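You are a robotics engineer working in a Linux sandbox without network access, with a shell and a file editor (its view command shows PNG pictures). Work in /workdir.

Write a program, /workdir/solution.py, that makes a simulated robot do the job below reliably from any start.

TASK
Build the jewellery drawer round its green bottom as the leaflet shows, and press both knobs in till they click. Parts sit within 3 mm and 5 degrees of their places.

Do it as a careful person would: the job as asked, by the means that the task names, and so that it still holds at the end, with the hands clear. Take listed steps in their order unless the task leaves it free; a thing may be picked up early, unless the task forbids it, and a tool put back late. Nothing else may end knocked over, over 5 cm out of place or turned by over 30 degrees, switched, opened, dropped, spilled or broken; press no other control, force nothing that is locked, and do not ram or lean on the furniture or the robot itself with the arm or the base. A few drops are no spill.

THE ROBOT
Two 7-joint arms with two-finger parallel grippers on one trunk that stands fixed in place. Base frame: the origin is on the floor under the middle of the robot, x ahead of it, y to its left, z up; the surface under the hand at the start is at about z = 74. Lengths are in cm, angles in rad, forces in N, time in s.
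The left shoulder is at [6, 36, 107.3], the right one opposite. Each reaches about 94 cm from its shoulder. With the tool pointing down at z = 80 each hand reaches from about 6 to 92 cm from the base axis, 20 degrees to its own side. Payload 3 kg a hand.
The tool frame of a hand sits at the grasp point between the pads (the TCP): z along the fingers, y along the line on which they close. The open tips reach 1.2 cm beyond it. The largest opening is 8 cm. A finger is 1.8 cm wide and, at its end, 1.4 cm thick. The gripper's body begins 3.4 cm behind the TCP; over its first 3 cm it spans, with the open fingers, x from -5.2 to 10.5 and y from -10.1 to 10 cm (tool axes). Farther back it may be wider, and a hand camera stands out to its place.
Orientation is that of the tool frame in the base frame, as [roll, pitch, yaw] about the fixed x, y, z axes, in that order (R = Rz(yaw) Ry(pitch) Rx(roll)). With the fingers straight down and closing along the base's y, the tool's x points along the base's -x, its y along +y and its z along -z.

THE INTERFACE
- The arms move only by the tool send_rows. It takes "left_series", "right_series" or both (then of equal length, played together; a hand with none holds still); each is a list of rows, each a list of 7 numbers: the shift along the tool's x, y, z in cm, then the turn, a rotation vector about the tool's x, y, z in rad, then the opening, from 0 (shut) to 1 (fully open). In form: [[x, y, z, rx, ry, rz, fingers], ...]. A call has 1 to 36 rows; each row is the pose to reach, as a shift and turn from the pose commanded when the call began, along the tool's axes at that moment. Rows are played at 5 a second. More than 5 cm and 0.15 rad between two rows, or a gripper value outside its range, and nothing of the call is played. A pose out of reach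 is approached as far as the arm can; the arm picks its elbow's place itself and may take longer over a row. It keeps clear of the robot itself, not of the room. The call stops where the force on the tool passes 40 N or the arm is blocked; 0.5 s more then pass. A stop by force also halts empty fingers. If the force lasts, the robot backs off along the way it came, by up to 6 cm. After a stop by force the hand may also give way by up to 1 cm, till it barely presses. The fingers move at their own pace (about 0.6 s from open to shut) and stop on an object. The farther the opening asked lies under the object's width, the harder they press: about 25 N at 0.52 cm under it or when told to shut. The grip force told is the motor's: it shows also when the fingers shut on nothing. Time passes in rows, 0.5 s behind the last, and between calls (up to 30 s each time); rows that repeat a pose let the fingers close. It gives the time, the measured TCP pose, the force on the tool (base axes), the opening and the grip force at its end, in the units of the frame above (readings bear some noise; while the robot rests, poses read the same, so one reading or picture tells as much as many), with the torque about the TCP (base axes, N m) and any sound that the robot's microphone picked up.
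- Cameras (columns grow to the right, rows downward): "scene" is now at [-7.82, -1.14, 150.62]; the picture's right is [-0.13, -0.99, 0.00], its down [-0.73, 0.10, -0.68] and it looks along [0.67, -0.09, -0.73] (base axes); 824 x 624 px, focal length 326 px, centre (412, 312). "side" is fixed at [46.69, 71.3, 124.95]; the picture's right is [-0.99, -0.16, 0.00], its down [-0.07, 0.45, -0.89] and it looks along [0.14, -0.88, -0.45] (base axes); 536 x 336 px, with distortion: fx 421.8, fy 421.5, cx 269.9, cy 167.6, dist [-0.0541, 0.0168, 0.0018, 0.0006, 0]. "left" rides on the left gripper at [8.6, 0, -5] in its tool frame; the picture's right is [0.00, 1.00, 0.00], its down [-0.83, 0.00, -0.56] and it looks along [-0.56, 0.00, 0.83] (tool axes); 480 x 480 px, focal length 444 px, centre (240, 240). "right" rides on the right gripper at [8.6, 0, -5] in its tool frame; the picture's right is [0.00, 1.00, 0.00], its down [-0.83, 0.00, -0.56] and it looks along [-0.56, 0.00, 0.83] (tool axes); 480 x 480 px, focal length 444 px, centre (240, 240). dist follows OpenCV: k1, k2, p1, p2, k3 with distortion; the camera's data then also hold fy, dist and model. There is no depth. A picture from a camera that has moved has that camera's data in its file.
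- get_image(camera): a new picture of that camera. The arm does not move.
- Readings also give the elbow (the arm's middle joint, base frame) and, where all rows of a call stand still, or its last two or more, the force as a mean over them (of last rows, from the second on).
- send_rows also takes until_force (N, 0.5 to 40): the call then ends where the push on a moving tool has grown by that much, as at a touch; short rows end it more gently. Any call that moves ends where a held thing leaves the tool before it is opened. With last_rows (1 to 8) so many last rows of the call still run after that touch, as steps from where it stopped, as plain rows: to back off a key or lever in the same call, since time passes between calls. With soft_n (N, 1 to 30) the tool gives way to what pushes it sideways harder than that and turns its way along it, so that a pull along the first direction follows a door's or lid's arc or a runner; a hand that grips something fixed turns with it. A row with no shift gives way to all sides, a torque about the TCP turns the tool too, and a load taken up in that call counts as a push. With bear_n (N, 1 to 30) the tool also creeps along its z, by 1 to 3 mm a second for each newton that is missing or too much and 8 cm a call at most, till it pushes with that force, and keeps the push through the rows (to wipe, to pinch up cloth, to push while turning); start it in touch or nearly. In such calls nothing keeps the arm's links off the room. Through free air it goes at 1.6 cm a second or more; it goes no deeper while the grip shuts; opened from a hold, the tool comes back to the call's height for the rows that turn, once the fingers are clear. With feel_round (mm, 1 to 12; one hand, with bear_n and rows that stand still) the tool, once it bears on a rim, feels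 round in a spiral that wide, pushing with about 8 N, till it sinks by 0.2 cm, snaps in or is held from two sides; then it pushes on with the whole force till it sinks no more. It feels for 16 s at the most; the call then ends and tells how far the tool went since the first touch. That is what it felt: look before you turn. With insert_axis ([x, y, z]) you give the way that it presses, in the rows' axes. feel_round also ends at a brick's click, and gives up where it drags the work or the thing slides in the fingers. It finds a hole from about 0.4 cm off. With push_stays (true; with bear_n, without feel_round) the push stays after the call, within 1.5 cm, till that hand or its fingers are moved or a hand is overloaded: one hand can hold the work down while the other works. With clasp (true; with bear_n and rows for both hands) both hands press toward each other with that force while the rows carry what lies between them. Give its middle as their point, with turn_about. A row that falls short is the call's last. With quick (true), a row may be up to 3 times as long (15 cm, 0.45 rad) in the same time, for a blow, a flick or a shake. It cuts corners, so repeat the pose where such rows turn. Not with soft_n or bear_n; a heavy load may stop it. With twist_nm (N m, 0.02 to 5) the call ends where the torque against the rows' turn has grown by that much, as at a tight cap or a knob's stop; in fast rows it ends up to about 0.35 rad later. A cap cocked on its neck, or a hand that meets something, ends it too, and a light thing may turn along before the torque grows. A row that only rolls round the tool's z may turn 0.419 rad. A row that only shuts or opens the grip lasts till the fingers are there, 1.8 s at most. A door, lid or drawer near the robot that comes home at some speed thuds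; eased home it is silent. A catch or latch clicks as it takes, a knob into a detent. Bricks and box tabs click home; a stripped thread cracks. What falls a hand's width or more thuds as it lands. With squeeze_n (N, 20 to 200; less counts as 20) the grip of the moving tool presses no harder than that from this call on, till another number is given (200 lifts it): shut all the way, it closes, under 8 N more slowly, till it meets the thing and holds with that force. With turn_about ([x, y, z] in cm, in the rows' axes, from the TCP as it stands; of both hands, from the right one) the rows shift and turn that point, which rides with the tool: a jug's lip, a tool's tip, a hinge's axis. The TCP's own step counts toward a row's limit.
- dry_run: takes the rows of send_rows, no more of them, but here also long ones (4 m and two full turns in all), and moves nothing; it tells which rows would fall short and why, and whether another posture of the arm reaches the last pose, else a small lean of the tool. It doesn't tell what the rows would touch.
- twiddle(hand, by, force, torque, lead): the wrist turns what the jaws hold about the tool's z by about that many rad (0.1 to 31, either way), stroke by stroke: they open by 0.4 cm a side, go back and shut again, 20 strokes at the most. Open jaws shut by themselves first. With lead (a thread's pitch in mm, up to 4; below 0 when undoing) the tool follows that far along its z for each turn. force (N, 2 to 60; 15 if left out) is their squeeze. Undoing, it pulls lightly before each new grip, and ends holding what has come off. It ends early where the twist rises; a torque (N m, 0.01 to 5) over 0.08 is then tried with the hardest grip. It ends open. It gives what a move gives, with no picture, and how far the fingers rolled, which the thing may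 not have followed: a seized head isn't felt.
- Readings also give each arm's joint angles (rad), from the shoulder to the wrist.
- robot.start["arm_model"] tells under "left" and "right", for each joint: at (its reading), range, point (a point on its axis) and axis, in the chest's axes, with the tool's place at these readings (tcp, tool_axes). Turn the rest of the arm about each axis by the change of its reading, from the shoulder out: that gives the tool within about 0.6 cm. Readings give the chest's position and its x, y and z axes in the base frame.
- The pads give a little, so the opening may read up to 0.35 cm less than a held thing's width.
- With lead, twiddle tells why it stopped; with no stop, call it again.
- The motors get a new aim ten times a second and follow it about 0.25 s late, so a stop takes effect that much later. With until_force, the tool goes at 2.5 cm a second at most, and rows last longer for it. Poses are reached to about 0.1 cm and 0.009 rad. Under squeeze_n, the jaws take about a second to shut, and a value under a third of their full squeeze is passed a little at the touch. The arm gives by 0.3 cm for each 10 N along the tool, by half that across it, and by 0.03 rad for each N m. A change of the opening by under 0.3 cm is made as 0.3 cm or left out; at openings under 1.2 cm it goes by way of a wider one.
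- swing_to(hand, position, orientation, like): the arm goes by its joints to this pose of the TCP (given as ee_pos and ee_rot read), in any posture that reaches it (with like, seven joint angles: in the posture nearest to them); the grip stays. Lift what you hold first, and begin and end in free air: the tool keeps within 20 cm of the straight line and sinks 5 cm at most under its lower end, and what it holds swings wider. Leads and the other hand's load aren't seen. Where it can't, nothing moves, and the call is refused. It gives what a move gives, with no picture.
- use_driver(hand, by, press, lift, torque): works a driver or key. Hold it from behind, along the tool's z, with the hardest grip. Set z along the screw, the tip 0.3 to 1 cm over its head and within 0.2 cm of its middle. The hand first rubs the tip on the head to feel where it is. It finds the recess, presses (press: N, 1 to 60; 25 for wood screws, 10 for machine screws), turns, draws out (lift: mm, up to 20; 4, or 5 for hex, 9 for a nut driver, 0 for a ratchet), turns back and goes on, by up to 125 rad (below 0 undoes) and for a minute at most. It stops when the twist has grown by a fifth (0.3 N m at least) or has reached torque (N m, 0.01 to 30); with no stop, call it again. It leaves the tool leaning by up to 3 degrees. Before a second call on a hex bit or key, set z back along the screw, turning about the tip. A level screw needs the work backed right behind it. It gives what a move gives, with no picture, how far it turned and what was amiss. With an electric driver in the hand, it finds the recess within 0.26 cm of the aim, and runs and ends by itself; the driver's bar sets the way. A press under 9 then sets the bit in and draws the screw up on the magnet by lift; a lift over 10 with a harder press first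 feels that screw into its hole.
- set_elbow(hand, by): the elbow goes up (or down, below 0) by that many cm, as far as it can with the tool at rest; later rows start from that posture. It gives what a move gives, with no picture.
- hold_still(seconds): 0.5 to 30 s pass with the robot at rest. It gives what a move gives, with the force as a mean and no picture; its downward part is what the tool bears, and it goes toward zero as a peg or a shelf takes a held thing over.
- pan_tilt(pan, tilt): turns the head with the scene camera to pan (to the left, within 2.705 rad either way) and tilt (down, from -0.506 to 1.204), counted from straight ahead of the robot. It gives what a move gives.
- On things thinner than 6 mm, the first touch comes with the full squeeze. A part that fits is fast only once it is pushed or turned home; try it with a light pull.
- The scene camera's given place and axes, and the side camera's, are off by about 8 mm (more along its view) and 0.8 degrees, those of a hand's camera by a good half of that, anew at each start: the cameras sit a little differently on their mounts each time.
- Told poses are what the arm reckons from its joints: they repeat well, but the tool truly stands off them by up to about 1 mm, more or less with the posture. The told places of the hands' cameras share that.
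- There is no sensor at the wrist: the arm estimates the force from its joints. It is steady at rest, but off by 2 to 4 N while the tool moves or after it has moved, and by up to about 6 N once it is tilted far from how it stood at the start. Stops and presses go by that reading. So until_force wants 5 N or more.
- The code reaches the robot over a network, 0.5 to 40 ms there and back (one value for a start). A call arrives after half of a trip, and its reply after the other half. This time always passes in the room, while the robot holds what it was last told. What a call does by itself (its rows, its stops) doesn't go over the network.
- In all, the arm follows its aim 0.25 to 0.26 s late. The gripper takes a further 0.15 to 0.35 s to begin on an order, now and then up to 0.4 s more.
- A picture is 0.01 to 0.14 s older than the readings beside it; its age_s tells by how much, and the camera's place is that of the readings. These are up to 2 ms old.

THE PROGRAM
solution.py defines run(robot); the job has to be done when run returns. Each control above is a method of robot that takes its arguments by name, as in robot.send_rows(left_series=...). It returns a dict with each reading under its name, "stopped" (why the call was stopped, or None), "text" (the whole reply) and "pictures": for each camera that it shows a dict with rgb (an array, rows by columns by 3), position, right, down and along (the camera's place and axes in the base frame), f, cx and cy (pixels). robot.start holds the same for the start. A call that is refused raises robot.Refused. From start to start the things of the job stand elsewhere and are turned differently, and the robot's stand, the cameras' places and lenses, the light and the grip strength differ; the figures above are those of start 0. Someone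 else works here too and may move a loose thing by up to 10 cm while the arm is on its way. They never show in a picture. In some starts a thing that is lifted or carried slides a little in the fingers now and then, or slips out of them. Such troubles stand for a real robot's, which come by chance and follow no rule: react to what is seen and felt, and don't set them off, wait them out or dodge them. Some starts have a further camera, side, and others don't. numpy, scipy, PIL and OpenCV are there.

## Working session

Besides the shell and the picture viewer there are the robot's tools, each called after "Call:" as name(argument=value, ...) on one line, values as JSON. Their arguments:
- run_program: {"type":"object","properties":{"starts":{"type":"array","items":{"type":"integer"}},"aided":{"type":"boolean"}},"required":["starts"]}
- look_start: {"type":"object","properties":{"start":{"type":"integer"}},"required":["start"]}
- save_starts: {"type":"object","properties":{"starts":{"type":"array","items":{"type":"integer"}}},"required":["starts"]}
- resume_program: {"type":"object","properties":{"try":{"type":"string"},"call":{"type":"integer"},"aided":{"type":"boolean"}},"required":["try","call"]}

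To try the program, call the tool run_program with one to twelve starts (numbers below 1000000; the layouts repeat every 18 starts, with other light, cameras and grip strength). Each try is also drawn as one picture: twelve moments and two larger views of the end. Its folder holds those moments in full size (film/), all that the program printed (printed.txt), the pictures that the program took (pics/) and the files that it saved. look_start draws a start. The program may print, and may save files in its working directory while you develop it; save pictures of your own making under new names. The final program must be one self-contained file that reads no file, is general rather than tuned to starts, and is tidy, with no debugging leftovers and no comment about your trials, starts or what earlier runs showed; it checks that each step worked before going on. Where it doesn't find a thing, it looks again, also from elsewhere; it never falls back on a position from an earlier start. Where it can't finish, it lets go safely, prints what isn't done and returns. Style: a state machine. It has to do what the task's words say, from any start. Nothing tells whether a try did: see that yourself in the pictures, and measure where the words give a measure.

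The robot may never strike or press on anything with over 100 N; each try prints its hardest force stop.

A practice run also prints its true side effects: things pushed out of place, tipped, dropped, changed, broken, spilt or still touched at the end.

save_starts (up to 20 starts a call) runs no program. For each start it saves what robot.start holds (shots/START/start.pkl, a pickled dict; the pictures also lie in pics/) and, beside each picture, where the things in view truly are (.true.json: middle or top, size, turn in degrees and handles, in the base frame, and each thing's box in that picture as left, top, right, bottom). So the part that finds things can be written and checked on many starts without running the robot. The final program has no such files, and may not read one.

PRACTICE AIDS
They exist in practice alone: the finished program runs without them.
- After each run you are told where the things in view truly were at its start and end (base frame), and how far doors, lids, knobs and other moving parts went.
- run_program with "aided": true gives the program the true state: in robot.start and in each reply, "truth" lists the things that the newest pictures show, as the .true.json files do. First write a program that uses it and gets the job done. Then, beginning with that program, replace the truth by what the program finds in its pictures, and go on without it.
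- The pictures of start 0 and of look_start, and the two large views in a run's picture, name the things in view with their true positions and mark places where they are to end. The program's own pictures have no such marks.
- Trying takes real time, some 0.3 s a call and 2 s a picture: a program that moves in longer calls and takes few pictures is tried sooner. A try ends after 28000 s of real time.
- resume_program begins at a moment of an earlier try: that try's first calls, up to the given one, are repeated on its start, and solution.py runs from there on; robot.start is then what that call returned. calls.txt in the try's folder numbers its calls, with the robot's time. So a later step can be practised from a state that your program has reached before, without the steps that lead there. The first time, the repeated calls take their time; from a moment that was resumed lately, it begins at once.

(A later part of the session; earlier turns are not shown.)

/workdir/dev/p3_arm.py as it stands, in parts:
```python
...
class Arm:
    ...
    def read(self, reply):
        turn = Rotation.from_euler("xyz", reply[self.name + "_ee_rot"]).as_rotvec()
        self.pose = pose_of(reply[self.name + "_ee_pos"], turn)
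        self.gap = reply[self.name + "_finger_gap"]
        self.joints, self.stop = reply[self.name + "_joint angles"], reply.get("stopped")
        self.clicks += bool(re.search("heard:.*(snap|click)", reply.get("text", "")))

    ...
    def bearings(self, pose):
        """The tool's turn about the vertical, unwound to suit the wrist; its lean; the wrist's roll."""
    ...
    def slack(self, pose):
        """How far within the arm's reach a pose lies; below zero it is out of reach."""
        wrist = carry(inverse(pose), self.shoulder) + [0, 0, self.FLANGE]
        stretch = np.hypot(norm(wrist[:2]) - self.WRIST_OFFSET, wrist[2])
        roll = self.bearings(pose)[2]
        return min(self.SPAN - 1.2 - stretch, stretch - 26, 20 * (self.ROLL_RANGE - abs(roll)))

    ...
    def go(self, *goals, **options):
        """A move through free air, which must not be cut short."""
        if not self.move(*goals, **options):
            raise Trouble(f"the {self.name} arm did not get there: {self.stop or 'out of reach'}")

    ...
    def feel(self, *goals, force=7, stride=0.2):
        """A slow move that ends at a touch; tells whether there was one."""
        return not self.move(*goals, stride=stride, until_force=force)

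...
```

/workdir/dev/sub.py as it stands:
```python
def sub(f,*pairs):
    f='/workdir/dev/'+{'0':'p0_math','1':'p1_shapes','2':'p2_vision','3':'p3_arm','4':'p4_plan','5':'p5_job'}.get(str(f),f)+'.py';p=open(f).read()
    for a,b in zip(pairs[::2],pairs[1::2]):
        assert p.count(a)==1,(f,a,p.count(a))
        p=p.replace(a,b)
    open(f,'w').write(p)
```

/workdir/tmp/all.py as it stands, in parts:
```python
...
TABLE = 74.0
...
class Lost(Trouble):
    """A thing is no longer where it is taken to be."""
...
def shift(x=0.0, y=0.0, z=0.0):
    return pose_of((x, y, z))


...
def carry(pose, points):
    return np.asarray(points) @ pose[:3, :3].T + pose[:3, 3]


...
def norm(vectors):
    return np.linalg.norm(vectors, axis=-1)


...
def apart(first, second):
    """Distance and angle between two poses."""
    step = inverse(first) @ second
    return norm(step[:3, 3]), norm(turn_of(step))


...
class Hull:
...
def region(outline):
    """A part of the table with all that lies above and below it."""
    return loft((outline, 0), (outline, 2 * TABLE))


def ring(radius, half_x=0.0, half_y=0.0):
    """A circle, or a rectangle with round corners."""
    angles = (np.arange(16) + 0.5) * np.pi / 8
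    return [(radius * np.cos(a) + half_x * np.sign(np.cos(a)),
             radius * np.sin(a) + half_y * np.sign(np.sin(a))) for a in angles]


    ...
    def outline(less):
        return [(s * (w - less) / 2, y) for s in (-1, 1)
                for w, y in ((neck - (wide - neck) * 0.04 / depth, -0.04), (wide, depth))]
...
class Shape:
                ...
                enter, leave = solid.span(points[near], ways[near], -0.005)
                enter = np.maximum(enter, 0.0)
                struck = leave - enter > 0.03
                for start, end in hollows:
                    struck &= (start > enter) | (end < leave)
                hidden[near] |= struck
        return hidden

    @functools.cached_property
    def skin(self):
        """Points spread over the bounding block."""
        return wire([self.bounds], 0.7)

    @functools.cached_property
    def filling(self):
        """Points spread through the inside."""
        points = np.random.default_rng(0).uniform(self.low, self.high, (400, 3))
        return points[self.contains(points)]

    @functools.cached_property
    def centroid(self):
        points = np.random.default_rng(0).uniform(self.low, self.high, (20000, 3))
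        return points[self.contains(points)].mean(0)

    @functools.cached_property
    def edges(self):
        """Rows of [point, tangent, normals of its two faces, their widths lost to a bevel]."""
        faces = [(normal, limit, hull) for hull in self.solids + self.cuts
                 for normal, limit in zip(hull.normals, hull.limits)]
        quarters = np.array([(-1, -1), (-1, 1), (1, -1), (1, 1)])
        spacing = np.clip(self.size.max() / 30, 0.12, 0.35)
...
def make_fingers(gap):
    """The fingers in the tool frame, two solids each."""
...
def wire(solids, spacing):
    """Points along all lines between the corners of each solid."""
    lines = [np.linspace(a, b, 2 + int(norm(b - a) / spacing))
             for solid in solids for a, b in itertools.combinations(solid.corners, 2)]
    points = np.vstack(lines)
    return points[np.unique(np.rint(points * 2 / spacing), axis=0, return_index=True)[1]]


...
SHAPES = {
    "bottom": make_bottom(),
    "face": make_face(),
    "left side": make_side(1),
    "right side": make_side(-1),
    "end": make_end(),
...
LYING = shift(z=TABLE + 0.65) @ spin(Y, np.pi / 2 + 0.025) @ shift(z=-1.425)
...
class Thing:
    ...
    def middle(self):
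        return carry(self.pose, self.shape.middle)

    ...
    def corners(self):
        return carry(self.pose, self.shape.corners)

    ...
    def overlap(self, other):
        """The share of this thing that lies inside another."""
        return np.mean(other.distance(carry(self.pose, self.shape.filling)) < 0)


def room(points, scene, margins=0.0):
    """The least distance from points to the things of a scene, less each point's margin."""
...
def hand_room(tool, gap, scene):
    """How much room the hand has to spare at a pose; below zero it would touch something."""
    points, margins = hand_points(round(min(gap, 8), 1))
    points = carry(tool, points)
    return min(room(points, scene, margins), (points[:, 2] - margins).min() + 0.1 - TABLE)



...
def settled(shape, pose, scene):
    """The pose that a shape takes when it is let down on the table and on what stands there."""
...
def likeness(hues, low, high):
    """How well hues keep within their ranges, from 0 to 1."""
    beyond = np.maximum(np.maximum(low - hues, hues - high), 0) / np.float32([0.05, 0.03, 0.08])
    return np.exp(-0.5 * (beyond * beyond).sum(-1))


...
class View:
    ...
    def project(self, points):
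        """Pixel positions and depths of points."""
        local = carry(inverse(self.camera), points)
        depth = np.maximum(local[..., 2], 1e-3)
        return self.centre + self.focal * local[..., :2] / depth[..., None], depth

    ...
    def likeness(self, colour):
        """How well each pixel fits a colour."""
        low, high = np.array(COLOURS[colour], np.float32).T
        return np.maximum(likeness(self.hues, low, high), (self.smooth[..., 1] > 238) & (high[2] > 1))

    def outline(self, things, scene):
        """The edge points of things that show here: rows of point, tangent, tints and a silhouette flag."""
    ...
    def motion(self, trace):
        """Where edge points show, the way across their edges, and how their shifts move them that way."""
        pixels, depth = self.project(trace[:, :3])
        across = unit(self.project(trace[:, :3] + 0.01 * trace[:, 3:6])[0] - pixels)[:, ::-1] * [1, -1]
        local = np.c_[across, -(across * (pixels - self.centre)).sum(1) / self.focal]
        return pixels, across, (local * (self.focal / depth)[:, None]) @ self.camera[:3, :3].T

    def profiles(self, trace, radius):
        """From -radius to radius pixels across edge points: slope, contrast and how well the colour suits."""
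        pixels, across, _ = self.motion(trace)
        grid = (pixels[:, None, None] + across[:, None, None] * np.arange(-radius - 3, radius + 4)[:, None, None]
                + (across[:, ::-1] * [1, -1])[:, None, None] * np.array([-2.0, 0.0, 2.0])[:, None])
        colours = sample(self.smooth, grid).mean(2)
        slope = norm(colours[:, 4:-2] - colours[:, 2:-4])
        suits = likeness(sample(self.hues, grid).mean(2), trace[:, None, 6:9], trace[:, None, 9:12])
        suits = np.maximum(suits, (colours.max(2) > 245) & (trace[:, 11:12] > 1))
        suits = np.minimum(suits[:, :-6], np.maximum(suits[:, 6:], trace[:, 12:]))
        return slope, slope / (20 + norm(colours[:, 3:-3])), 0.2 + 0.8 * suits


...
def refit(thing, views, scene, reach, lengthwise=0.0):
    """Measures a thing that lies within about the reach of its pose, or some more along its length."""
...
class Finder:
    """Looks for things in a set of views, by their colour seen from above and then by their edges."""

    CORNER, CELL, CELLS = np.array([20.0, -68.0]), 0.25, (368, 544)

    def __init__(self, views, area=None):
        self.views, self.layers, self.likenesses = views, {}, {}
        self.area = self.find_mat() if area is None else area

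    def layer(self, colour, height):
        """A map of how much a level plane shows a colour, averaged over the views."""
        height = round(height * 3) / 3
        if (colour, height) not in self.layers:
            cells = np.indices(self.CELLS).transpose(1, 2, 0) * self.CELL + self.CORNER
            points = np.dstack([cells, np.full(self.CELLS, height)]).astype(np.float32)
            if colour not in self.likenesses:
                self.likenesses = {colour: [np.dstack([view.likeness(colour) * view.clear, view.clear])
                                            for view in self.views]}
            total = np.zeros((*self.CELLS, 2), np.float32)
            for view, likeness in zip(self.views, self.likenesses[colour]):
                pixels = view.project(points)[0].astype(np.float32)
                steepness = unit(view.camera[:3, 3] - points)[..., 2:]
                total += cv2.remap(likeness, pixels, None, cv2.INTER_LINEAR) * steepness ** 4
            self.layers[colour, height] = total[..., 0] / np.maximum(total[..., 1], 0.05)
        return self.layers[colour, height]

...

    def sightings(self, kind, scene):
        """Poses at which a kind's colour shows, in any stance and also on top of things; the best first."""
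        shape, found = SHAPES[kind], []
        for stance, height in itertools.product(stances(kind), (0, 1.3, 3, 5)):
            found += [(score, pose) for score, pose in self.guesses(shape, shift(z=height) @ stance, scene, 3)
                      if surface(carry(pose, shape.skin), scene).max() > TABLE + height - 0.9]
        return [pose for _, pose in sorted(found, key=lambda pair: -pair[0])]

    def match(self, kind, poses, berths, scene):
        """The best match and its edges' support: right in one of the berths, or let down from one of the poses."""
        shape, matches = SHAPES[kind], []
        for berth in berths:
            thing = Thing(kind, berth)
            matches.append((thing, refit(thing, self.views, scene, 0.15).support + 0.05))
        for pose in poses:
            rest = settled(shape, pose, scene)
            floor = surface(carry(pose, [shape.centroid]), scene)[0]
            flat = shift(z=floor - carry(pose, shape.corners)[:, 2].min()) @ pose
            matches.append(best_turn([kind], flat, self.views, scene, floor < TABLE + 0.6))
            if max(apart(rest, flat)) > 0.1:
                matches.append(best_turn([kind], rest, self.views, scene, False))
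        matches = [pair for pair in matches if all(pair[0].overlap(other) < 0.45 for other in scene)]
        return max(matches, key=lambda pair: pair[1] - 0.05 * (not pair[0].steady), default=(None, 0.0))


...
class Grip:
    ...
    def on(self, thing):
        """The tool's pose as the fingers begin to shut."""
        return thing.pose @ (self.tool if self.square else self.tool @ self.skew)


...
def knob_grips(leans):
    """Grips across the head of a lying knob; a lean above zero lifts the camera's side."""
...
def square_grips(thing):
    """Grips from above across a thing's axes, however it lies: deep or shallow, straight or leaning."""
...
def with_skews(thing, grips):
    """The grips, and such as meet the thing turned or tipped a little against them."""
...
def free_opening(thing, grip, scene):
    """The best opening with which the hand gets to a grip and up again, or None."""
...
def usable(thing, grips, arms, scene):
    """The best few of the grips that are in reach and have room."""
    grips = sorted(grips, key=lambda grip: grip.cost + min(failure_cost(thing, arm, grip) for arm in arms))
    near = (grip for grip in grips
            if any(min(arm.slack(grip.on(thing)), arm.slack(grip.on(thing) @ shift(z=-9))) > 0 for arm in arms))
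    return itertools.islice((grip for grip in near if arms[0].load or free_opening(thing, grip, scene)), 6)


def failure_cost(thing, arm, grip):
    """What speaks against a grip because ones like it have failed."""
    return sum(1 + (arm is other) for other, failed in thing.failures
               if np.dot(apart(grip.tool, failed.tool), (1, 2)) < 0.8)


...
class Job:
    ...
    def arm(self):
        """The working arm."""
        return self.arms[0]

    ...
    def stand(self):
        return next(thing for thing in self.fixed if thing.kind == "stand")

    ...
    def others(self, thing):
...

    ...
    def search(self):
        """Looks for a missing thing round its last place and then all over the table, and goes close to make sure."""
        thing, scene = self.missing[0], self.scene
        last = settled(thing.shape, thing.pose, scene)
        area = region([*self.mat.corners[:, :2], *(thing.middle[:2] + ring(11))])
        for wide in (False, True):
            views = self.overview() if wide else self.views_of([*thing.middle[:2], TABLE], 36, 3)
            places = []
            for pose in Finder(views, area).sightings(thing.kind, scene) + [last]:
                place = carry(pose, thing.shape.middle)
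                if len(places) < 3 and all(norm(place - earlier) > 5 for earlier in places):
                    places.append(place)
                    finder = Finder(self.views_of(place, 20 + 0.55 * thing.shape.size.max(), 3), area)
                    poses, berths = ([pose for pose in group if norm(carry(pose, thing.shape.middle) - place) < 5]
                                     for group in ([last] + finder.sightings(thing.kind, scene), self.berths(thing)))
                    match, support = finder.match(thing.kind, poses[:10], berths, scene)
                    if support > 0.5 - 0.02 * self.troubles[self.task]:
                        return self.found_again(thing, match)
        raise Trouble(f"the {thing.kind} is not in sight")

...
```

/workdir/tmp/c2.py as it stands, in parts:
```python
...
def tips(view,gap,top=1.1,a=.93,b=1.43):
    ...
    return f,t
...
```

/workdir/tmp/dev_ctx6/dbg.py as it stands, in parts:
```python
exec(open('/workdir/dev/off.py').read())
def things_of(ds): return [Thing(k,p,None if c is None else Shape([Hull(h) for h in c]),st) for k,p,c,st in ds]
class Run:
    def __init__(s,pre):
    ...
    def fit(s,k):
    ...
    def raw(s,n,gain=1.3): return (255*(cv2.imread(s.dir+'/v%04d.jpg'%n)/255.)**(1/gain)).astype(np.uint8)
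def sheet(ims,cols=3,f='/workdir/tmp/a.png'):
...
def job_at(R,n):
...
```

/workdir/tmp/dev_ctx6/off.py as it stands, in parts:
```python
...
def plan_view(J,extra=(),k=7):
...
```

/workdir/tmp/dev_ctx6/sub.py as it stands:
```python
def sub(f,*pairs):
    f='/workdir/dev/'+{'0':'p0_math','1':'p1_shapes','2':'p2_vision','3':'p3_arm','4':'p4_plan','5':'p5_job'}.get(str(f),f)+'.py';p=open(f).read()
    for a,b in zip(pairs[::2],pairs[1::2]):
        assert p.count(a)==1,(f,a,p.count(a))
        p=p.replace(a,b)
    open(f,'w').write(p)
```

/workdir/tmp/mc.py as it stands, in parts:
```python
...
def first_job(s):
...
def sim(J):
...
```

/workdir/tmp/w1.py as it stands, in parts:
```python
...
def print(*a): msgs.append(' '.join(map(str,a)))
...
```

```bash
cd /workdir && export OMP_NUM_THREADS=1 OPENBLAS_NUM_THREADS=1 && cat > tmp/e.py <<'EOF'
import sys; sys.path.insert(0,'/workdir/dev')
from sub import sub
sub(2,'''    @functools.cached_property
    def clear(self):
        """Mask of the pixels that the fingers leave free."""
        mask = np.ones(self.rgb.shape[:2], np.uint8)
        for solid in self.fingers.shape.solids:
            pixels = self.project(carry(self.tool, solid.corners))[0]
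            cv2.fillConvexPoly(mask, cv2.convexHull(pixels.astype(np.int32)), 0)
        return cv2.erode(mask, np.ones((25, 25), np.uint8))
''','''    def beside(self, things):
        """Mask of the pixels that some things leave free."""
        mask = np.ones(self.rgb.shape[:2], np.uint8)
        for thing in things:
            for solid in thing.shape.solids:
                pixels, depth = self.project(carry(thing.pose, solid.corners))
                if depth.min() > 0.5:
                    cv2.fillConvexPoly(mask, cv2.convexHull(pixels.astype(np.int32)), 0)
        return mask

    @functools.cached_property
    def clear(self):
        """Mask of the pixels that lie well away from the fingers."""
        return cv2.erode(self.beside([self.fingers]), np.ones((25, 25), np.uint8))
''',
'''    """Looks for things in a set of views, by their colour seen from above and then by their edges."""
''','''    """Looks for things in a set of views, by their colour seen from above and then by their edges.

    Colours and edges that known things account for count for less.
    """
''',
'''    def __init__(self, views, area=None):
        self.views, self.layers, self.likenesses = views, {}, {}
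''','''    def __init__(self, views, area=None, known=()):
        self.views, self.known, self.layers, self.likenesses = views, known, {}, {}
''',
'''                self.likenesses = {colour: [np.dstack([view.likeness(colour) * view.clear, view.clear])
                                            for view in self.views]}
''','''                alike = [thing for thing in self.known if thing.shape.colour == colour and thing.kind in SHAPES]
                self.likenesses = {colour: [
                    np.dstack([view.likeness(colour) * np.float32(0.4 + 0.6 * view.beside(alike)) * view.clear, view.clear])
                    for view in self.views]}
''',
'''    def sightings(self, kind, scene):
        """Poses at which a kind's colour shows, in any stance and also on top of things; the best first."""
        shape, found = SHAPES[kind], []
''','''    def sightings(self, kind):
        """Poses at which a kind's colour shows, in any stance and also on top of things; the best first."""
        shape, scene, found = SHAPES[kind], self.known, []
''',
'''    def match(self, kind, poses, berths, scene):
        """The best match and its edges' support: right in one of the berths, or let down from one of the poses."""
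        shape, matches = SHAPES[kind], []
        for berth in berths:
            thing = Thing(kind, berth)
            matches.append((thing, refit(thing, self.views, scene, 0.15).support + 0.05))
        for pose in poses:
''','''    @functools.cached_property
    def known_edges(self):
        things = [thing for thing in self.known if thing.kind in SHAPES]
        return [cKDTree(view.strokes(things, self.known)) for view in self.views]

    def novelty(self, thing):
        """The share of a thing's edges that do not fall on those of known things."""
        gaps = [tree.query(view.strokes([thing], self.known))[0] for view, tree in zip(self.views, self.known_edges)]
        return np.mean(np.concatenate([[0], *gaps]) > 5)

    def match(self, kind, poses, berths):
        """The best match and its edges' support: right in one of the berths, or let down from one of the poses."""
        shape, scene, matches = SHAPES[kind], self.known, []
        for pose in poses:
''',
'''        matches = [pair for pair in matches if all(pair[0].overlap(other) < 0.45 for other in scene)]
''','''        matches = [(thing, support * min(0.25 + self.novelty(thing), 1)) for thing, support in matches]
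        for thing in (Thing(kind, berth) for berth in berths):
            matches.append((thing, refit(thing, self.views, scene, 0.15).support + 0.05))
        matches = [pair for pair in matches if all(pair[0].overlap(other) < 0.45 for other in scene)]
''',
'''    def profiles(self, trace, radius):
''','''    def strokes(self, things, scene):
        """Where the edge points of things show and which way they run, as rows that are near if they look alike."""
        pixels, across, _ = self.motion(self.outline(things, scene))
        return np.c_[pixels, 6 * (across[:, 0] ** 2 - across[:, 1] ** 2), 12 * across.prod(1)]

    def profiles(self, trace, radius):
''')
sub(5,'Finder(views, area).sightings(thing.kind, scene)','Finder(views, area, scene).sightings(thing.kind)',
'20 + 0.55 * thing.shape.size.max(), 3), area)','20 + 0.55 * thing.shape.size.max(), 3), area, scene)',
'finder.sightings(thing.kind, scene)','finder.sightings(thing.kind)',
'finder.match(thing.kind, poses[:10], berths, scene)','finder.match(thing.kind, poses[:10], berths)')
EOF
python3 tmp/e.py; cat > tmp/q.py <<'EOF'
exec(open('/workdir/dev/dbg.py').read())
R=Run('021_start43');J=job_at(R,554);thing=J.missing[0];scene=J.scene
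print([t for t in R.V[559]['truth'] if 'cover' in t['name']])
last=settled(thing.shape,thing.pose,scene);area=region([*J.mat.corners[:, :2], *(thing.middle[:2] + ring(11))])
V=[R.view(n) for n in (559,561,563)]
t=time.time();F=Finder(V,area,scene);S=F.sightings('cover');print(time.time()-t)
for p in S[:10]: print(carry(p,thing.shape.middle).round(1),p[2,2].round(2))
print(F.match('cover',S[:4],[])[0].middle,F.match('cover',S[:4],[])[1])
V=[R.view(n) for n in (568,570,572)];F=Finder(V,area,scene);S=F.sightings('cover')
for p in S[:10]:
    m,s=F.match('cover',[p],[]);print(carry(p,thing.shape.middle).round(1),p[2,2].round(2),m and (m.middle.round(1),round(F.novelty(m),2)),round(s,2))
m=Thing('cover',shift(z=.6)@J.built['front cover'].pose);print(refit(m,V,scene,.2).support,F.novelty(m))
sheet([R.raw(n) for n in (559,561,563)])
EOF
python3 tmp/q.py
```

```text
[{'name': 'small cover', 'centre': [57.6, -9.9, 76.9], 'size': [6.6, 5.5, 1.0], 'yaw': -90.0, 'tilt': 0, 'foot_top_z': [76.4, 77.4]}, {'name': 'small cover', 'centre': [56.6, -24.4, 74.5], 'size': [6.6, 5.5, 1.0], 'yaw': 71.0, 'tilt': 0, 'foot_top_z': [74.0, 75.0]}]
1.435236930847168
[ 56.5 -24.5  74.5] 1.0
[ 56.5 -24.5  74.5] -1.0
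[76.5 -8.  75.8] -1.0
[ 77.5 -23.3  76.7] 0.04
[ 56.  -24.5  77.5] 1.0
[ 56.  -24.5  77.5] -1.0
[ 75.7 -22.7  76.7] 0.04
[ 77. -23.  78.] 0.04
[ 77.7 -16.8  79.7] 0.04
[76.5 -8.5 75.8] 1.0
[ 56.57  -24.423  74.5  ] 0.7717858731655011
[ 57.  -24.   74.5] 1.0 (array([ 56.6, -24.5,  74.5]), np.float64(0.98)) 0.79
[ 56.5 -23.5  75.8] -1.0 (array([ 56.8, -23.8,  74.5]), np.float64(0.98)) 0.45
[74.3 -8.8 76.7] 0.04 (array([74.3, -8.7, 76.7]), np.float64(0.99)) 0.08
[ 57.  -24.   74.5] -1.0 (array([ 57. , -24. ,  74.5]), np.float64(0.99)) 0.19
[ 56.5 -23.   75.8] 1.0 (array([ 57. , -23.3,  74.5]), np.float64(1.0)) 0.51
[76.  -8.5 77.5] 1.0 (array([76.4, -8.8, 76.4]), np.float64(0.92)) 0.27
[73.  -8.3 76.7] 0.04 (array([73.2, -8.2, 76.7]), np.float64(0.99)) 0.06
[ 56.5 -22.   76.7] 0.04 (array([ 56.4, -21.8,  77.6]), np.float64(0.94)) 0.19
[ 56.5 -23.   77.5] 1.0 (array([ 57. , -23.2,  74.5]), np.float64(0.98)) 0.52
[ 56.5 -23.   77.5] -1.0 (array([ 57.1, -22.9,  74.5]), np.float64(1.0)) 0.35
0.6557223453542786 0.05013192612137203
```

```bash
cd /workdir && export OMP_NUM_THREADS=1 OPENBLAS_NUM_THREADS=1 && cat > tmp/e.py <<'EOF'
import sys; sys.path.insert(0,'/workdir/dev')
from sub import sub
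sub(1,'''def make_fingers(gap):
    """The fingers in the tool frame, two solids each."""''','''def make_fingers(gap, tip=0.65):
    """The fingers in the tool frame, two solids each; tip is half the width of their ends."""''',
'[(0.65, 1.4, 1.15), (0.9','[(tip, 1.4, 1.15), (0.9',
'wire(make_fingers(gap), 0.35)','wire(make_fingers(gap, 0.9), 0.35)',
'''- TABLE)



def on_table''','''- TABLE)


def on_table''')
sub(3,'''        stretch = np.hypot(norm(wrist[:2]) - self.WRIST_OFFSET, wrist[2])
        roll = self.bearings(pose)[2]
        return min(self.SPAN - 1.2 - stretch, stretch - 26, 20 * (self.ROLL_RANGE - abs(roll)))
''','''        out = norm(wrist[:2]) - self.WRIST_OFFSET
        stretch, roll = np.hypot(out, wrist[2]), self.bearings(pose)[2]
        forearm = (self.FOREARM ** 2 + stretch ** 2 - self.UPPER_ARM ** 2) / (2 * self.FOREARM * stretch)
        bend = np.arctan2(wrist[2], out) + np.arcsin(np.clip(forearm, -1, 1))
        return min(self.UPPER_ARM + self.FOREARM - 1.23 - stretch, stretch - 26,
                   20 * (self.ROLL_RANGE - abs(roll)), 15 * (bend - self.LEAST_BEND))
''','''    FLANGE, WRIST_OFFSET, SPAN = 20.68, 8.8, 71.9
    ROLL_RANGE = 2.65
''','''    UPPER_ARM, FOREARM, WRIST_OFFSET, FLANGE = 32.66, 39.27, 8.8, 20.68
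    ROLL_RANGE, LEAST_BEND = 2.65, -0.24
''',
'if handicap and fit.weakest > 0.25:','if drop and fit.weakest > 0.25:')
sub(4,'''        tips = carry(tool, [(x, 0, z) for x in (-1, 1) for x, z in ((0.65 * x, 1.15), (0.9 * x, 0.85))])
        tool = shift(-0.825 - tips[:, 0].min(), 0, TABLE + 0.13 - tips[:, 2].min()) @ tool
''','''        tips = carry(tool, [(-0.9, 0, 1.15), (0.9, 0, 1.15)])
        tool = shift(-0.98 - tips[:, 0].min(), 0, TABLE + 0.13 - tips[:, 2].min()) @ tool
''',
'''def landing(shape''','''def untried_first(moves):
    """The moves in their order, but those last whose like has failed twice."""
    later = []
    for move in moves:
        if failure_cost(move.thing, move.arm, move.grip) < 4:
            yield move
        else:
            later.append(move)
    yield from later


def landing(shape''')
sub(5,'for move in itertools.islice(moves, 60):','for move in itertools.islice(untried_first(moves), 60):',
'''        if arm.feel(tool, force=8, stride=0.3) and apart(arm.pose, tool)[0] > 0.25:
            arm.go(arm.aim @ shift(z=-3), stride=1)
            raise Lost(thing, "is not free for the fingers")
''','''        if arm.feel(tool, force=8, stride=0.3):
            short = arm.pose[2, 3] - tool[2, 3]
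            if short > 0.3:
                arm.go(arm.aim @ shift(z=-3), stride=1)
                raise Lost(thing, "is not free for the fingers")
            arm.move(shift(z=max(short, 0) + 0.08) @ tool, dwell=2)
''')
EOF
python3 tmp/e.py; (python3 tmp/w1.py 021_start38 021_start40 021_start43 > tmp/o1.txt &  python3 tmp/w1.py 021_start45 021_start48 018_start38 > tmp/o2.txt; wait); cat tmp/o1.txt tmp/o2.txt; cat tmp/t6.py | head -40; cat tmp/mc.py | head -70
```

```text
021_start38 93 251 long di 0.46 e0.31/0 | 331 short d 0.37 e0.29/-2 | !433 roll - e0.16/2 | !435 roll - e0.14/2 | !443 roll - e0.13/2
021_start40 123 !313 short d 0.28 e0.25/3 | 318 short d 0.38 e0.32/1 | 379 short d 0.34 e0.22/-1 | 403 short d 0.25 e0.23/-1
021_start43 71 !306 short d - e0.47/-4 | !308 short d - e0.42/-4 | 313 short d 0.25 e0.42/-2 | !315 short d - e0.37/-2 | !348 short d - e0.29/-3 | !350 short d - e0.26/-3 | !355 short d - e0.19/-3 | !357 short d - e0.22/-3 | !365 short d - e0.27/2 | 390 roll 0.35 e0.16/0
021_start45 99 !421 roll 0.31 e0.24/4 | !423 roll - e0.27/-4 | !429 roll - e0.28/-5
021_start48 97 328 short d 3.18 e0.22/-2 | 337 short d 0.61 e0.14/-2 | 414 roll 0.42 e0.08/-1 | 449 roll 0.29 e0.07/0
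018_start38 70 292 short d 0.26 e0.14/-0 | 294 short d 0.86 e0.08/-1 | 303 short d 0.36 e0.14/-2 | !306 short d - e0.14/-2 | !312 short d - e0.18/-4 | !314 short d - e0.48/-11 | !316 short d - e0.68/-17 | !318 short d - e0.78/-19 | 322 short d 3.02 e0.06/1 | 366 short d 0.15 e0.17/1
exec(open('/workdir/dev/off.py').read())
class Rb:
    class Refused(Exception): pass
    def dry_run(s,**k): return {'text':'ok'}
def mkjob(s):
    r=Rb();r.start=pickle.load(open(f'/workdir/shots/{s%18}/start.pkl','rb'));J=Job(r);J.overviews=1
    c=f'tmp/stock{s}.pkl'
    try:
        d,m=pickle.load(open(c,'rb'));T=[[Thing(k,p,None if c is None else Shape([Hull(c)])) for k,p,c in g] for g in d];J.fixed,J.loose,J.built,J.mat=T[0],T[1],{'bottom':T[2][0]},Hull(m)
    except FileNotFoundError:
        V,arms=survey(s);J.take_stock(Finder(V));pickle.dump(([[(t.kind,t.pose,t.shape.corners if t.kind=='rack' else None) for t in g] for g in (J.fixed,J.loose,[J.bottom])],J.mat.corners),open(c,'wb'))
    for a in J.arms: a.aim=a.pose=a.rest
    J.travel=lambda *a:None
    return J
class FL: pass
def tele(J):
    m=J.move;lean=np.degrees(np.arccos(-m.grip.on(m.thing)[2,2].clip(-1,1)));J.arms.sort(key=lambda a:a is not m.arm)
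    for a in J.arms: a.load=None;a.aim=a.pose=a.rest
    plan_route(m.arm,m.grip.on(m.thing)@shift(z=-9),8,J.scene)
    m.thing.pose=m.seat.locate()@m.seat.rests;m.thing.steady=True
    if m.seat.offer: m.arm.load=FL();m.arm.load.thing=m.thing;m.arm.aim=m.arm.pose=m.thing.pose@m.grip.tool;m.arm.gap=m.grip.width
    if m.seat.step: J.loose.remove(m.thing);J.built[m.seat.step.name]=m.thing
    return m.arm.name[0].upper()+('' if m.seat.step else '^' if m.seat.offer else '*' if not m.seat.anchors else '+')+m.thing.kind[:6].strip()+('%.0f'%lean if lean>2 else '')+('' if m.grip.square else 's')
def slide(J):
    b=J.bottom;p0=b.pose;n=0
    while off_site(b.pose,J.site)>=.7:
        sc=J.others(b);o=next((pose for pt,way,pose in plan_strokes(b,J.site,sc) if plan_touch([pt],3.,way,yaw_of(b.pose),J.arms,sc)),None)
        if o is None or n>15: raise Trouble('stuck %d off %.1f'%(n,off_site(b.pose,J.site)))
        b.pose=o;n+=1
    J.site=b.pose;J.approved.add('bottom')
    return 'SITE %s %.0f->%.0f (%d)'%((J.site[:2,3]-p0[:2,3]).round(),np.degrees(yaw_of(p0)),np.degrees(yaw_of(J.site)),n)
def sim(J,until=None):
    L=[]
    try:
        while len(L)<45 and not(until and until(J)):
            st=J.plan()
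            if st is State.PICK: L.append(tele(J))
            elif st is State.SLIDE_BOTTOM: L.append(slide(J))
            else: break
        if st is State.FINISH and J.step: L.append('GAVE UP')
exec(open('/workdir/tmp/t6.py').read().split("if __name__")[0]);exec(open('/workdir/dev/dbg.py').read().split('\n',1)[1])
def first_job(s):
    if s<37: return mkjob(s)
    R=Run('018_start%d'%s);J=job_at(R,46);J.travel=lambda *a:None;return J
_sim=sim
def sim(J):
    L=[]
    for k in range(4):
        n=J.rounds.total();L+=_sim(J)
        if not J.step or (L and L[-1].startswith(('TROUBLE','GAVE'))): break
    return L
if 'mc' in sys.argv[0]:
 rng=np.random.default_rng(int(sys.argv[1]))
 for it in range(int(sys.argv[2])):
    s=rng.choice([0,19,20,22,24,25,28,29,31,33,39,41,44,45]);J=first_job(s);b=J.bottom;p0=b.pose
    for k in range(200):
        a=rng.uniform(0,6.3);r=rng.uniform(4,10);b.pose=nudged(p0,np.r_[r*np.cos(a),r*np.sin(a),0,0,0,rng.uniform(-.25,.25)],p0[:3,3])
        if room(wire(b.shape.solids,.5)@b.pose[:3,:3].T+b.pose[:3,3],J.others(b))>0.05: break
    else: continue
    t=time.time();d=(b.pose-p0)[:2,3];L=sim(J)
    print(s,d.round(),'%.0fs'%(time.time()-t),*[l for l in L if '*' in l or len(l)>12 or 'GAVE' in l],'' if not J.step else 'FAILED',flush=True)
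```

```bash
cd /workdir && export OMP_NUM_THREADS=1 OPENBLAS_NUM_THREADS=1 && sed -i 's/if drop and fit.weakest > 0.25:/if handicap and fit.weakest > 0.25:/' dev/p3_arm.py; (python3 tmp/w1.py 021_start38 021_start40 021_start43 > tmp/o1.txt &  python3 tmp/w1.py 021_start45 021_start48 018_start38 > tmp/o2.txt; wait); cat tmp/o1.txt tmp/o2.txt; sed -n 40,60p tmp/t6.py; cat > tmp/q.py <<'EOF'
exec(open('/workdir/dev/dbg.py').read())
R=Run('018_start38');R2=Run('021_start43');sheet([R.raw(n) for n in (303,314,318)]+[R2.raw(n) for n in (302,306,313) if n in R2.V])
EOF
python3 tmp/q.py
```

```text
021_start38 93 251 long di 0.46 e0.31/0 | !329 short d 0.45 e0.42/-2 | !331 short d - e0.36/-2 | !334 short d - e0.41/-2 | !433 roll - e0.16/2 | !435 roll - e0.14/2 | !443 roll - e0.13/2
021_start40 123 !313 short d 0.28 e0.25/3 | 318 short d 0.38 e0.32/1 | 379 short d 0.34 e0.22/-1 | 403 short d 0.25 e0.23/-1
021_start43 71 !306 short d - e0.47/-4 | !308 short d - e0.42/-4 | 313 short d 0.25 e0.42/-2 | !315 short d - e0.37/-2 | !348 short d - e0.29/-3 | !350 short d - e0.26/-3 | !355 short d - e0.19/-3 | !357 short d - e0.22/-3 | !365 short d - e0.27/2 | 390 roll 0.38 e0.14/0
021_start45 99 !421 roll 0.31 e0.24/4 | !423 roll - e0.27/-4 | !429 roll - e0.28/-5
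021_start48 97 328 short d 3.18 e0.22/-2 | 337 short d 0.27 e0.23/0 | 414 roll 0.42 e0.08/-1 | 449 roll 0.26 e0.08/0
018_start38 70 292 short d 0.26 e0.14/-0 | 294 short d 0.86 e0.08/-1 | 303 short d 0.36 e0.14/-2 | !306 short d - e0.14/-2 | !312 short d - e0.18/-4 | !314 short d - e0.48/-11 | !316 short d - e0.68/-17 | !318 short d - e0.78/-19 | 322 short d 3.02 e0.06/1 | !366 short d 1.21 e0.27/-7 | !368 short d - e0.30/-7 | !370 short d - e0.27/-6 | !372 short d - e0.29/-6
        if st is State.FINISH and J.step: L.append('GAVE UP')
    except Trouble as e: L.append('TROUBLE '+str(e))
    return L
if __name__=='__main__' and len(sys.argv)>1 and 't6' in sys.argv[0]:
  for s in map(int,sys.argv[1:]):
    J=mkjob(s);t=time.time();L=sim(J)
    print(s,'%.0fs'%(time.time()-t),*L,flush=True)
```

View /workdir/tmp/a.png

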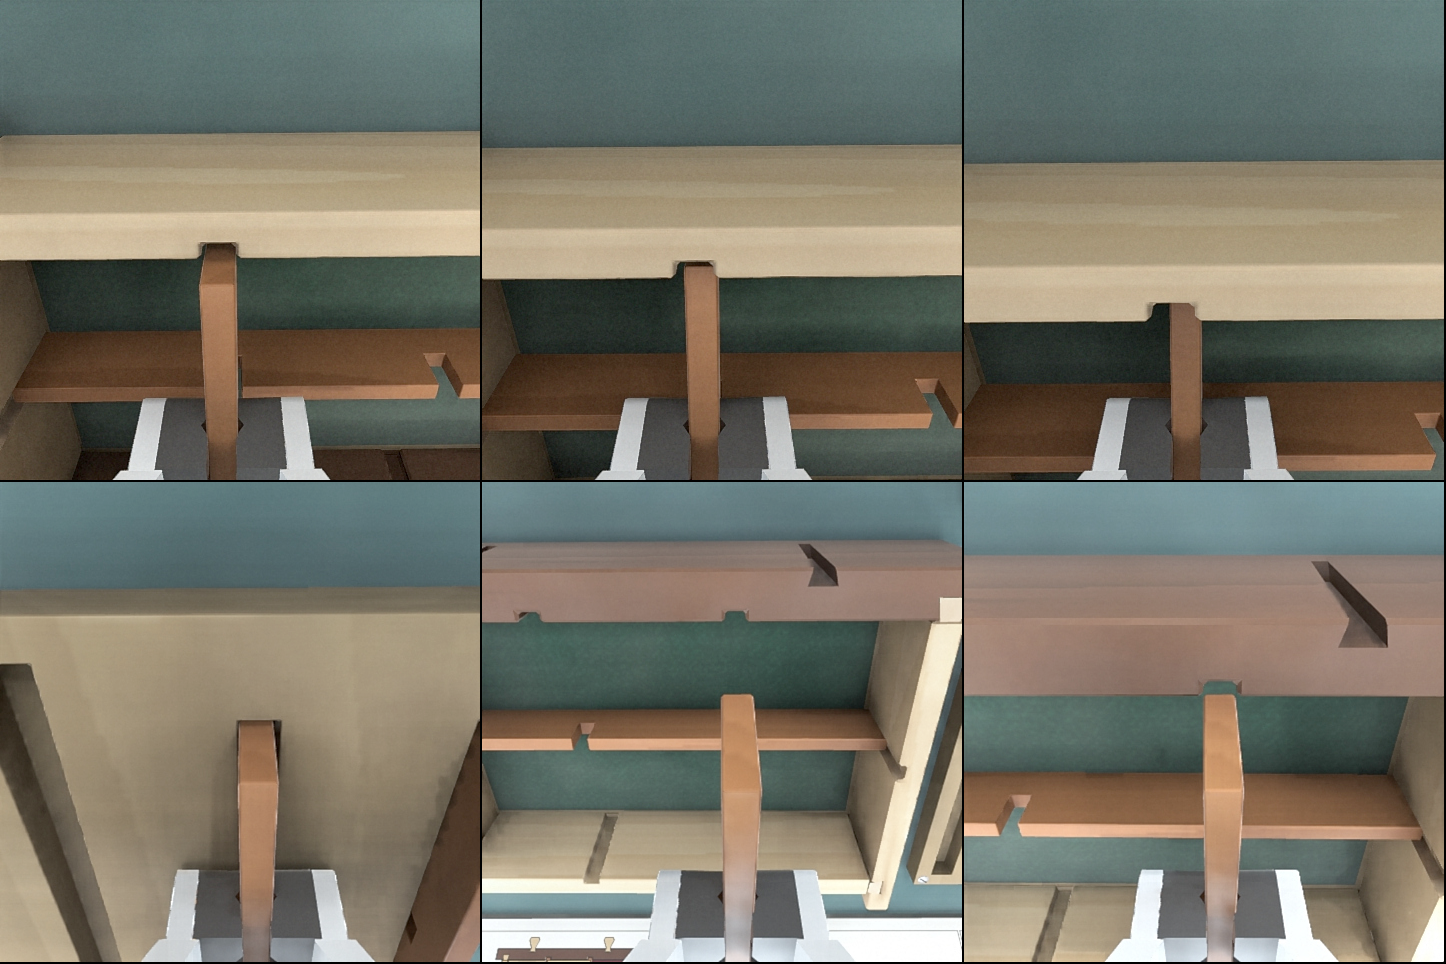

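```bash
cd /workdir && export OMP_NUM_THREADS=1 OPENBLAS_NUM_THREADS=1 && sed -i 's/if handicap and fit.weakest > 0.25:/if drop and fit.weakest > 0.25:/' dev/p3_arm.py; cat > tmp/t9.py <<'EOF'
exec(open('/workdir/tmp/mc.py').read().split("if 'mc' in")[0])
for s in map(int,sys.argv[1:]):
    J=first_job(s);t=time.time();L=sim(J)
    print(s,'%.0fs'%(time.time()-t),*L,flush=True)
EOF
(timeout 550 python3 tmp/t9.py 0 19 20 22 24 25 39 > tmp/o1.txt & timeout 550 python3 tmp/t9.py 28 29 31 33 41 44 45 > tmp/o2.txt; wait); cat tmp/o1.txt tmp/o2.txt
```

```text
0 5s SITE [-7. 11.] -21->-88 (4) Lface Lleft s Rright Rend Rlong d Lshort Lshort Rroll Rroll Rroll R*pillow40s Rpillow Rcover26 Rcover R+knob49 Rknob R+knob29 Rknob Rpull Lpull
19 6s R*cover SITE [-2. -4.] -92->-90 (1) Rface Lleft s Lright Lend Llong d Lshort Lshort Lroll Rroll Rroll Rpillow Rcover Rcover R+knob23 Rknob R*knob14 R+knob37 Rknob Lpull L*pull Lpull
20 4s SITE [-7.  1.] -92->-92 (1) Lface Lleft s Lright Rend Llong d Lshort Lshort Rroll Rroll17 Rroll R*pillow14 Rpillow Rcover Rcover R+knob23 Rknob R+knob49 Rknob Rpull Rpull
22 5s R*pull SITE [-2.  0.] -89->-89 (1) Rface Lleft s Lright Lend Llong d Lshort Lshort Lroll Lroll Rroll Rpillow Rcover Rcover R+knob29 Rknob R*knob R+knob49 Rknob Lpull Lpull
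24 5s SITE [-3.  3.] -80->-90 (1) Lface Lleft s Lright Rend Rlong d Lshort Lshort Rroll Rroll Rroll Rpillow17 Rcover R*cover Rcover R+knob49 Rknob R*knob R+knob37 Rknob L*pull14 Lpull17 Rpull34
25 4s L*roll SITE [-4.  1.] -84->-91 (1) Lface Lleft s Rright Rend Rlong d Rshort Lshort Rroll Rroll Rroll Rpillow Rcover Rcover R+knob29 Rknob L*knob R+knob37 Rknob Lpull Lpull
39 5s R*knob SITE [-2.  0.] -86->-86 (1) Rface Lleft s Rright Rend Rlong d Lshort Lshort Rroll Rroll Rroll Rpillow Rcover Rcover R+knob29 Rknob R*knob R+knob29 Rknob Rpull Rpull9
28 4s SITE [-7. -5.] -91->-91 (1) L*knob14 Lface Lleft s Lright Lend Llong d Lshort Lshort Rroll Rroll Rroll17 Rpillow Lcover34 Lcover L+knob49 Rknob R+knob49 Rknob Rpull Rpull
29 4s R*knob14 SITE [-2.  1.] -95->-95 (1) Rface26 Lleft s Lright Rend Rlong d Lshort Lshort Rroll Rroll Rroll Rpillow Rcover Rcover R+knob37 Rknob R*knob L+knob29 Rknob Rpull Lpull
31 3s SITE [-4.  5.] -96->-96 (1) Lface Lleft s Lright Lend Llong d Lshort Lshort Rroll Rroll17 Rroll Rpillow Lcover Rcover9 R+knob49 Rknob L*knob R+knob29 Rknob Rpull Rpull
33 7s L*knob SITE [0. 0.] -91->-91 (0) Lface Lleft s Rright Rend Rlong d Lshort Lshort Rroll Rroll R*roll31s Rroll R*pillow Rpillow Rcover Rcover R*knob6s R+knob29 Rknob R*knob R+knob37 Rknob Rpull Rpull
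41 6s R*knob29 SITE [-7.  3.] -93->-93 (1) L*pull Lface Lleft s Lright Lend Llong d Lshort Lshort Rroll Rroll Rroll Rpillow Lcover26 Lcover R+knob29 Rknob R*knob14 L+knob49 Rknob Rpull Lpull
44 7s L*knob SITE [-5.  0.] -114->-90 (3) Lface Lleft s Lright Rend Llong d Lshort Lshort Rroll Rroll Rroll Rpillow9 Rcover Rcover R+knob49 Rknob TROUBLE the hands find no way to move the next part
45 3s SITE [1. 1.] -97->-97 (1) Lface Lleft s Lright Lend Llong d Lshort Lshort Lroll Rroll Rroll Rpillow Rcover Lcover R+knob23 Rknob L*knob29 R+knob49 Rknob Rpull Rpull
```

```bash
cd /workdir && export OMP_NUM_THREADS=1 OPENBLAS_NUM_THREADS=1 && cat > tmp/q.py <<'EOF'
exec(open('/workdir/tmp/mc.py').read().split("if 'mc' in")[0])
J=first_job(44);L=sim(J);print(L[-3:])
k=[t for t in J.loose if t.kind=='knob'][0];print(k.middle,k.pose[:3,2],J.stand.pose[:3,3])
sc=J.others(k)
for t in sc:
    d=room(k.corners,[t])
    if d<4: print(t.kind,round(d,2))
for g in knob_grips((.85,.75,.65,-.5,-.4)):
    T=g.on(k);print(T[:3,3],[round(min(a.slack(T),a.slack(T@shift(z=-9))),1) for a in J.arms],free_opening(k,g,sc),round(hand_room(T,1.8,sc),2),round(hand_room(T,1.8,[]),2))
G=list(with_skews(k,[replace(g,landing=landing(k.shape,g,LYING)) for g in square_grips(k)]));print(len(G),sum(g.landing is not None for g in G),len(list(usable(k,G,J.arms,sc))))
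cv2.imwrite('tmp/a.png',plan_view(J,[k]))
EOF
python3 tmp/q.py
```

```text
['R+knob49', 'Rknob', 'TROUBLE the hands find no way to move the next part']
[55.174 -2.582 74.662] [-0.649  0.76  -0.025] [ 67.029 -30.996  74.   ]
rack 1.45
face 3.62
[54.546 -1.846 75.565] [np.float64(16.2), np.float64(-4.9)] None -1.13 0.15
[54.556 -1.858 75.585] [np.float64(15.5), np.float64(-2.6)] None -1.1 0.15
[54.575 -1.881 75.59 ] [np.float64(14.9), np.float64(-0.2)] None -1.06 0.15
[54.622 -1.935 75.571] [np.float64(3.0), np.float64(3.0)] None -1.09 0.15
[54.663 -1.984 75.54 ] [np.float64(3.9), np.float64(5.3)] None -1.02 0.15
720 665 0
```

View /workdir/tmp/a.png

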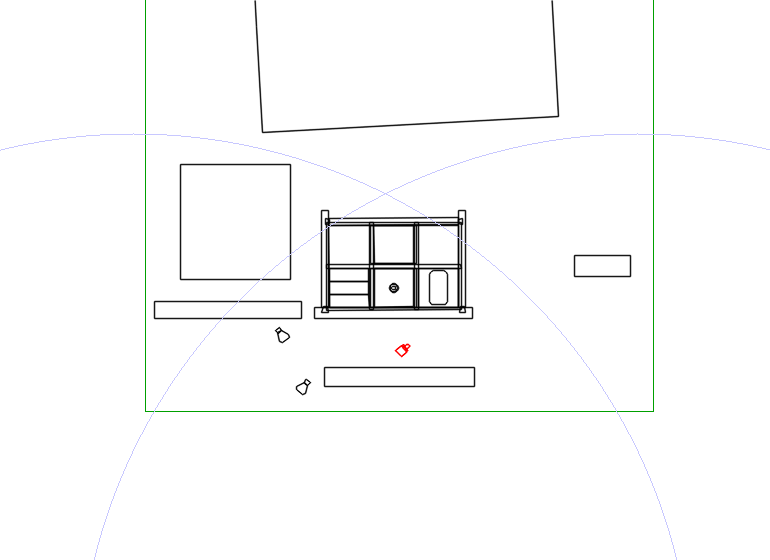

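```bash
cd /workdir && export OMP_NUM_THREADS=1 OPENBLAS_NUM_THREADS=1 && cat > tmp/q.py <<'EOF'
exec(open('/workdir/tmp/mc.py').read().split("if 'mc' in")[0])
J=first_job(44);L=sim(J);print(L[-3:])
k=[t for t in J.loose if t.kind=='knob'][0]
sc=J.others(k);near=[t for t in sc if room(k.corners,[t])<4]
G=list(with_skews(k,[replace(g,landing=landing(k.shape,g,LYING)) for g in square_grips(k)]))
rows=[]
for g in G:
    T=g.on(k);o=g.width+(0.54 if g.square else 1.4)
    rows.append((hand_room(T,o,sc),g.width,o,T[2,3],T[2,1],T[2,0],np.degrees(np.arctan2(T[1,1],T[0,1])),*[hand_room(T,o,[t]) for t in near],hand_room(T,o,[]),hand_room(T,o-.3,[k]),max(a.slack(T) for a in J.arms)))
rows.sort(key=lambda r:-r[0])
for r in rows[:14]: print(np.round(r,2))
print([ (t.kind,t.shape.size) for t in near])
EOF
python3 tmp/q.py; grep -n "^\[" runs/018_start44*/log.txt | head -20
```

```text
['R+knob49', 'Rknob', 'TROUBLE the hands find no way to move the next part']
[  -0.01    1.29    2.69   75.4    -0.1     0.02 -110.76   -0.01   -0.01   -0.01    0.01   12.59]
[-0.01  1.29  2.69 75.4   0.1  -0.02 69.24 -0.01 -0.01 -0.01  0.01 14.75]
[ -0.05   1.87   3.27  75.48  -0.02  -0.25 116.18   0.    -0.05   0.09   0.09  11.88]
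[ -0.05   1.87   3.27  75.48   0.02   0.25 -63.82   0.    -0.05   0.09   0.09  11.88]
[ -0.06   1.87   3.27  75.45  -0.12  -0.01 116.11  -0.06  -0.06  -0.06  -0.04  13.92]
[ -0.06   1.87   3.27  75.45   0.12   0.01 -63.89  -0.06  -0.06  -0.06  -0.04  11.87]
[  -0.07    1.29    2.69   75.46   -0.      0.25 -110.85    0.14   -0.07    0.14    0.14   10.64]
[-0.07  1.29  2.69 75.46  0.   -0.25 69.15  0.14 -0.07  0.14  0.14 10.64]
[  -0.08    1.29    2.69   75.51   -0.1     0.27 -110.76   -0.08   -0.08   -0.08   -0.07    9.22]
[-0.08  1.29  2.69 75.51  0.1  -0.27 69.24 -0.08 -0.08 -0.08 -0.07  9.22]
[  -0.09    1.29    2.69   75.49    0.      0.48 -110.85   -0.09    0.07    0.07    0.07    8.47]
[-0.09  1.29  2.69 75.49 -0.   -0.48 69.15 -0.09  0.07  0.07  0.07  8.47]
[  -0.11    1.29    2.69   75.4    -0.1     0.01 -125.13   -0.11   -0.     -0.      0.01   11.37]
[-0.11  1.29  2.69 75.4   0.1  -0.01 54.87 -0.11 -0.   -0.    0.01 14.45]
[('rack', array([21.4,  2.8,  1.5])), ('face', array([22.6,  1.6,  5. ]))]
710:[405 t528] the roll is caught 2.40 cm over its seat
732:[417 t542] the roll is caught 2.47 cm over its seat
751:[426 t552] the roll is caught 2.25 cm over its seat
897:[503 t648] the roll has moved 0.14 cm in the fingers
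965:[539 t694] the pillow has moved 0.14 cm in the fingers
1184:[663 t860] pick: the knob is not where it was
1196:[690 t889] found the knob at [ 68.1 -33.8  75.9]
1616:[921 t1212] The drawer is built and both knobs have clicked.
1617:[921 t1212] calls 921 cpu 89
```

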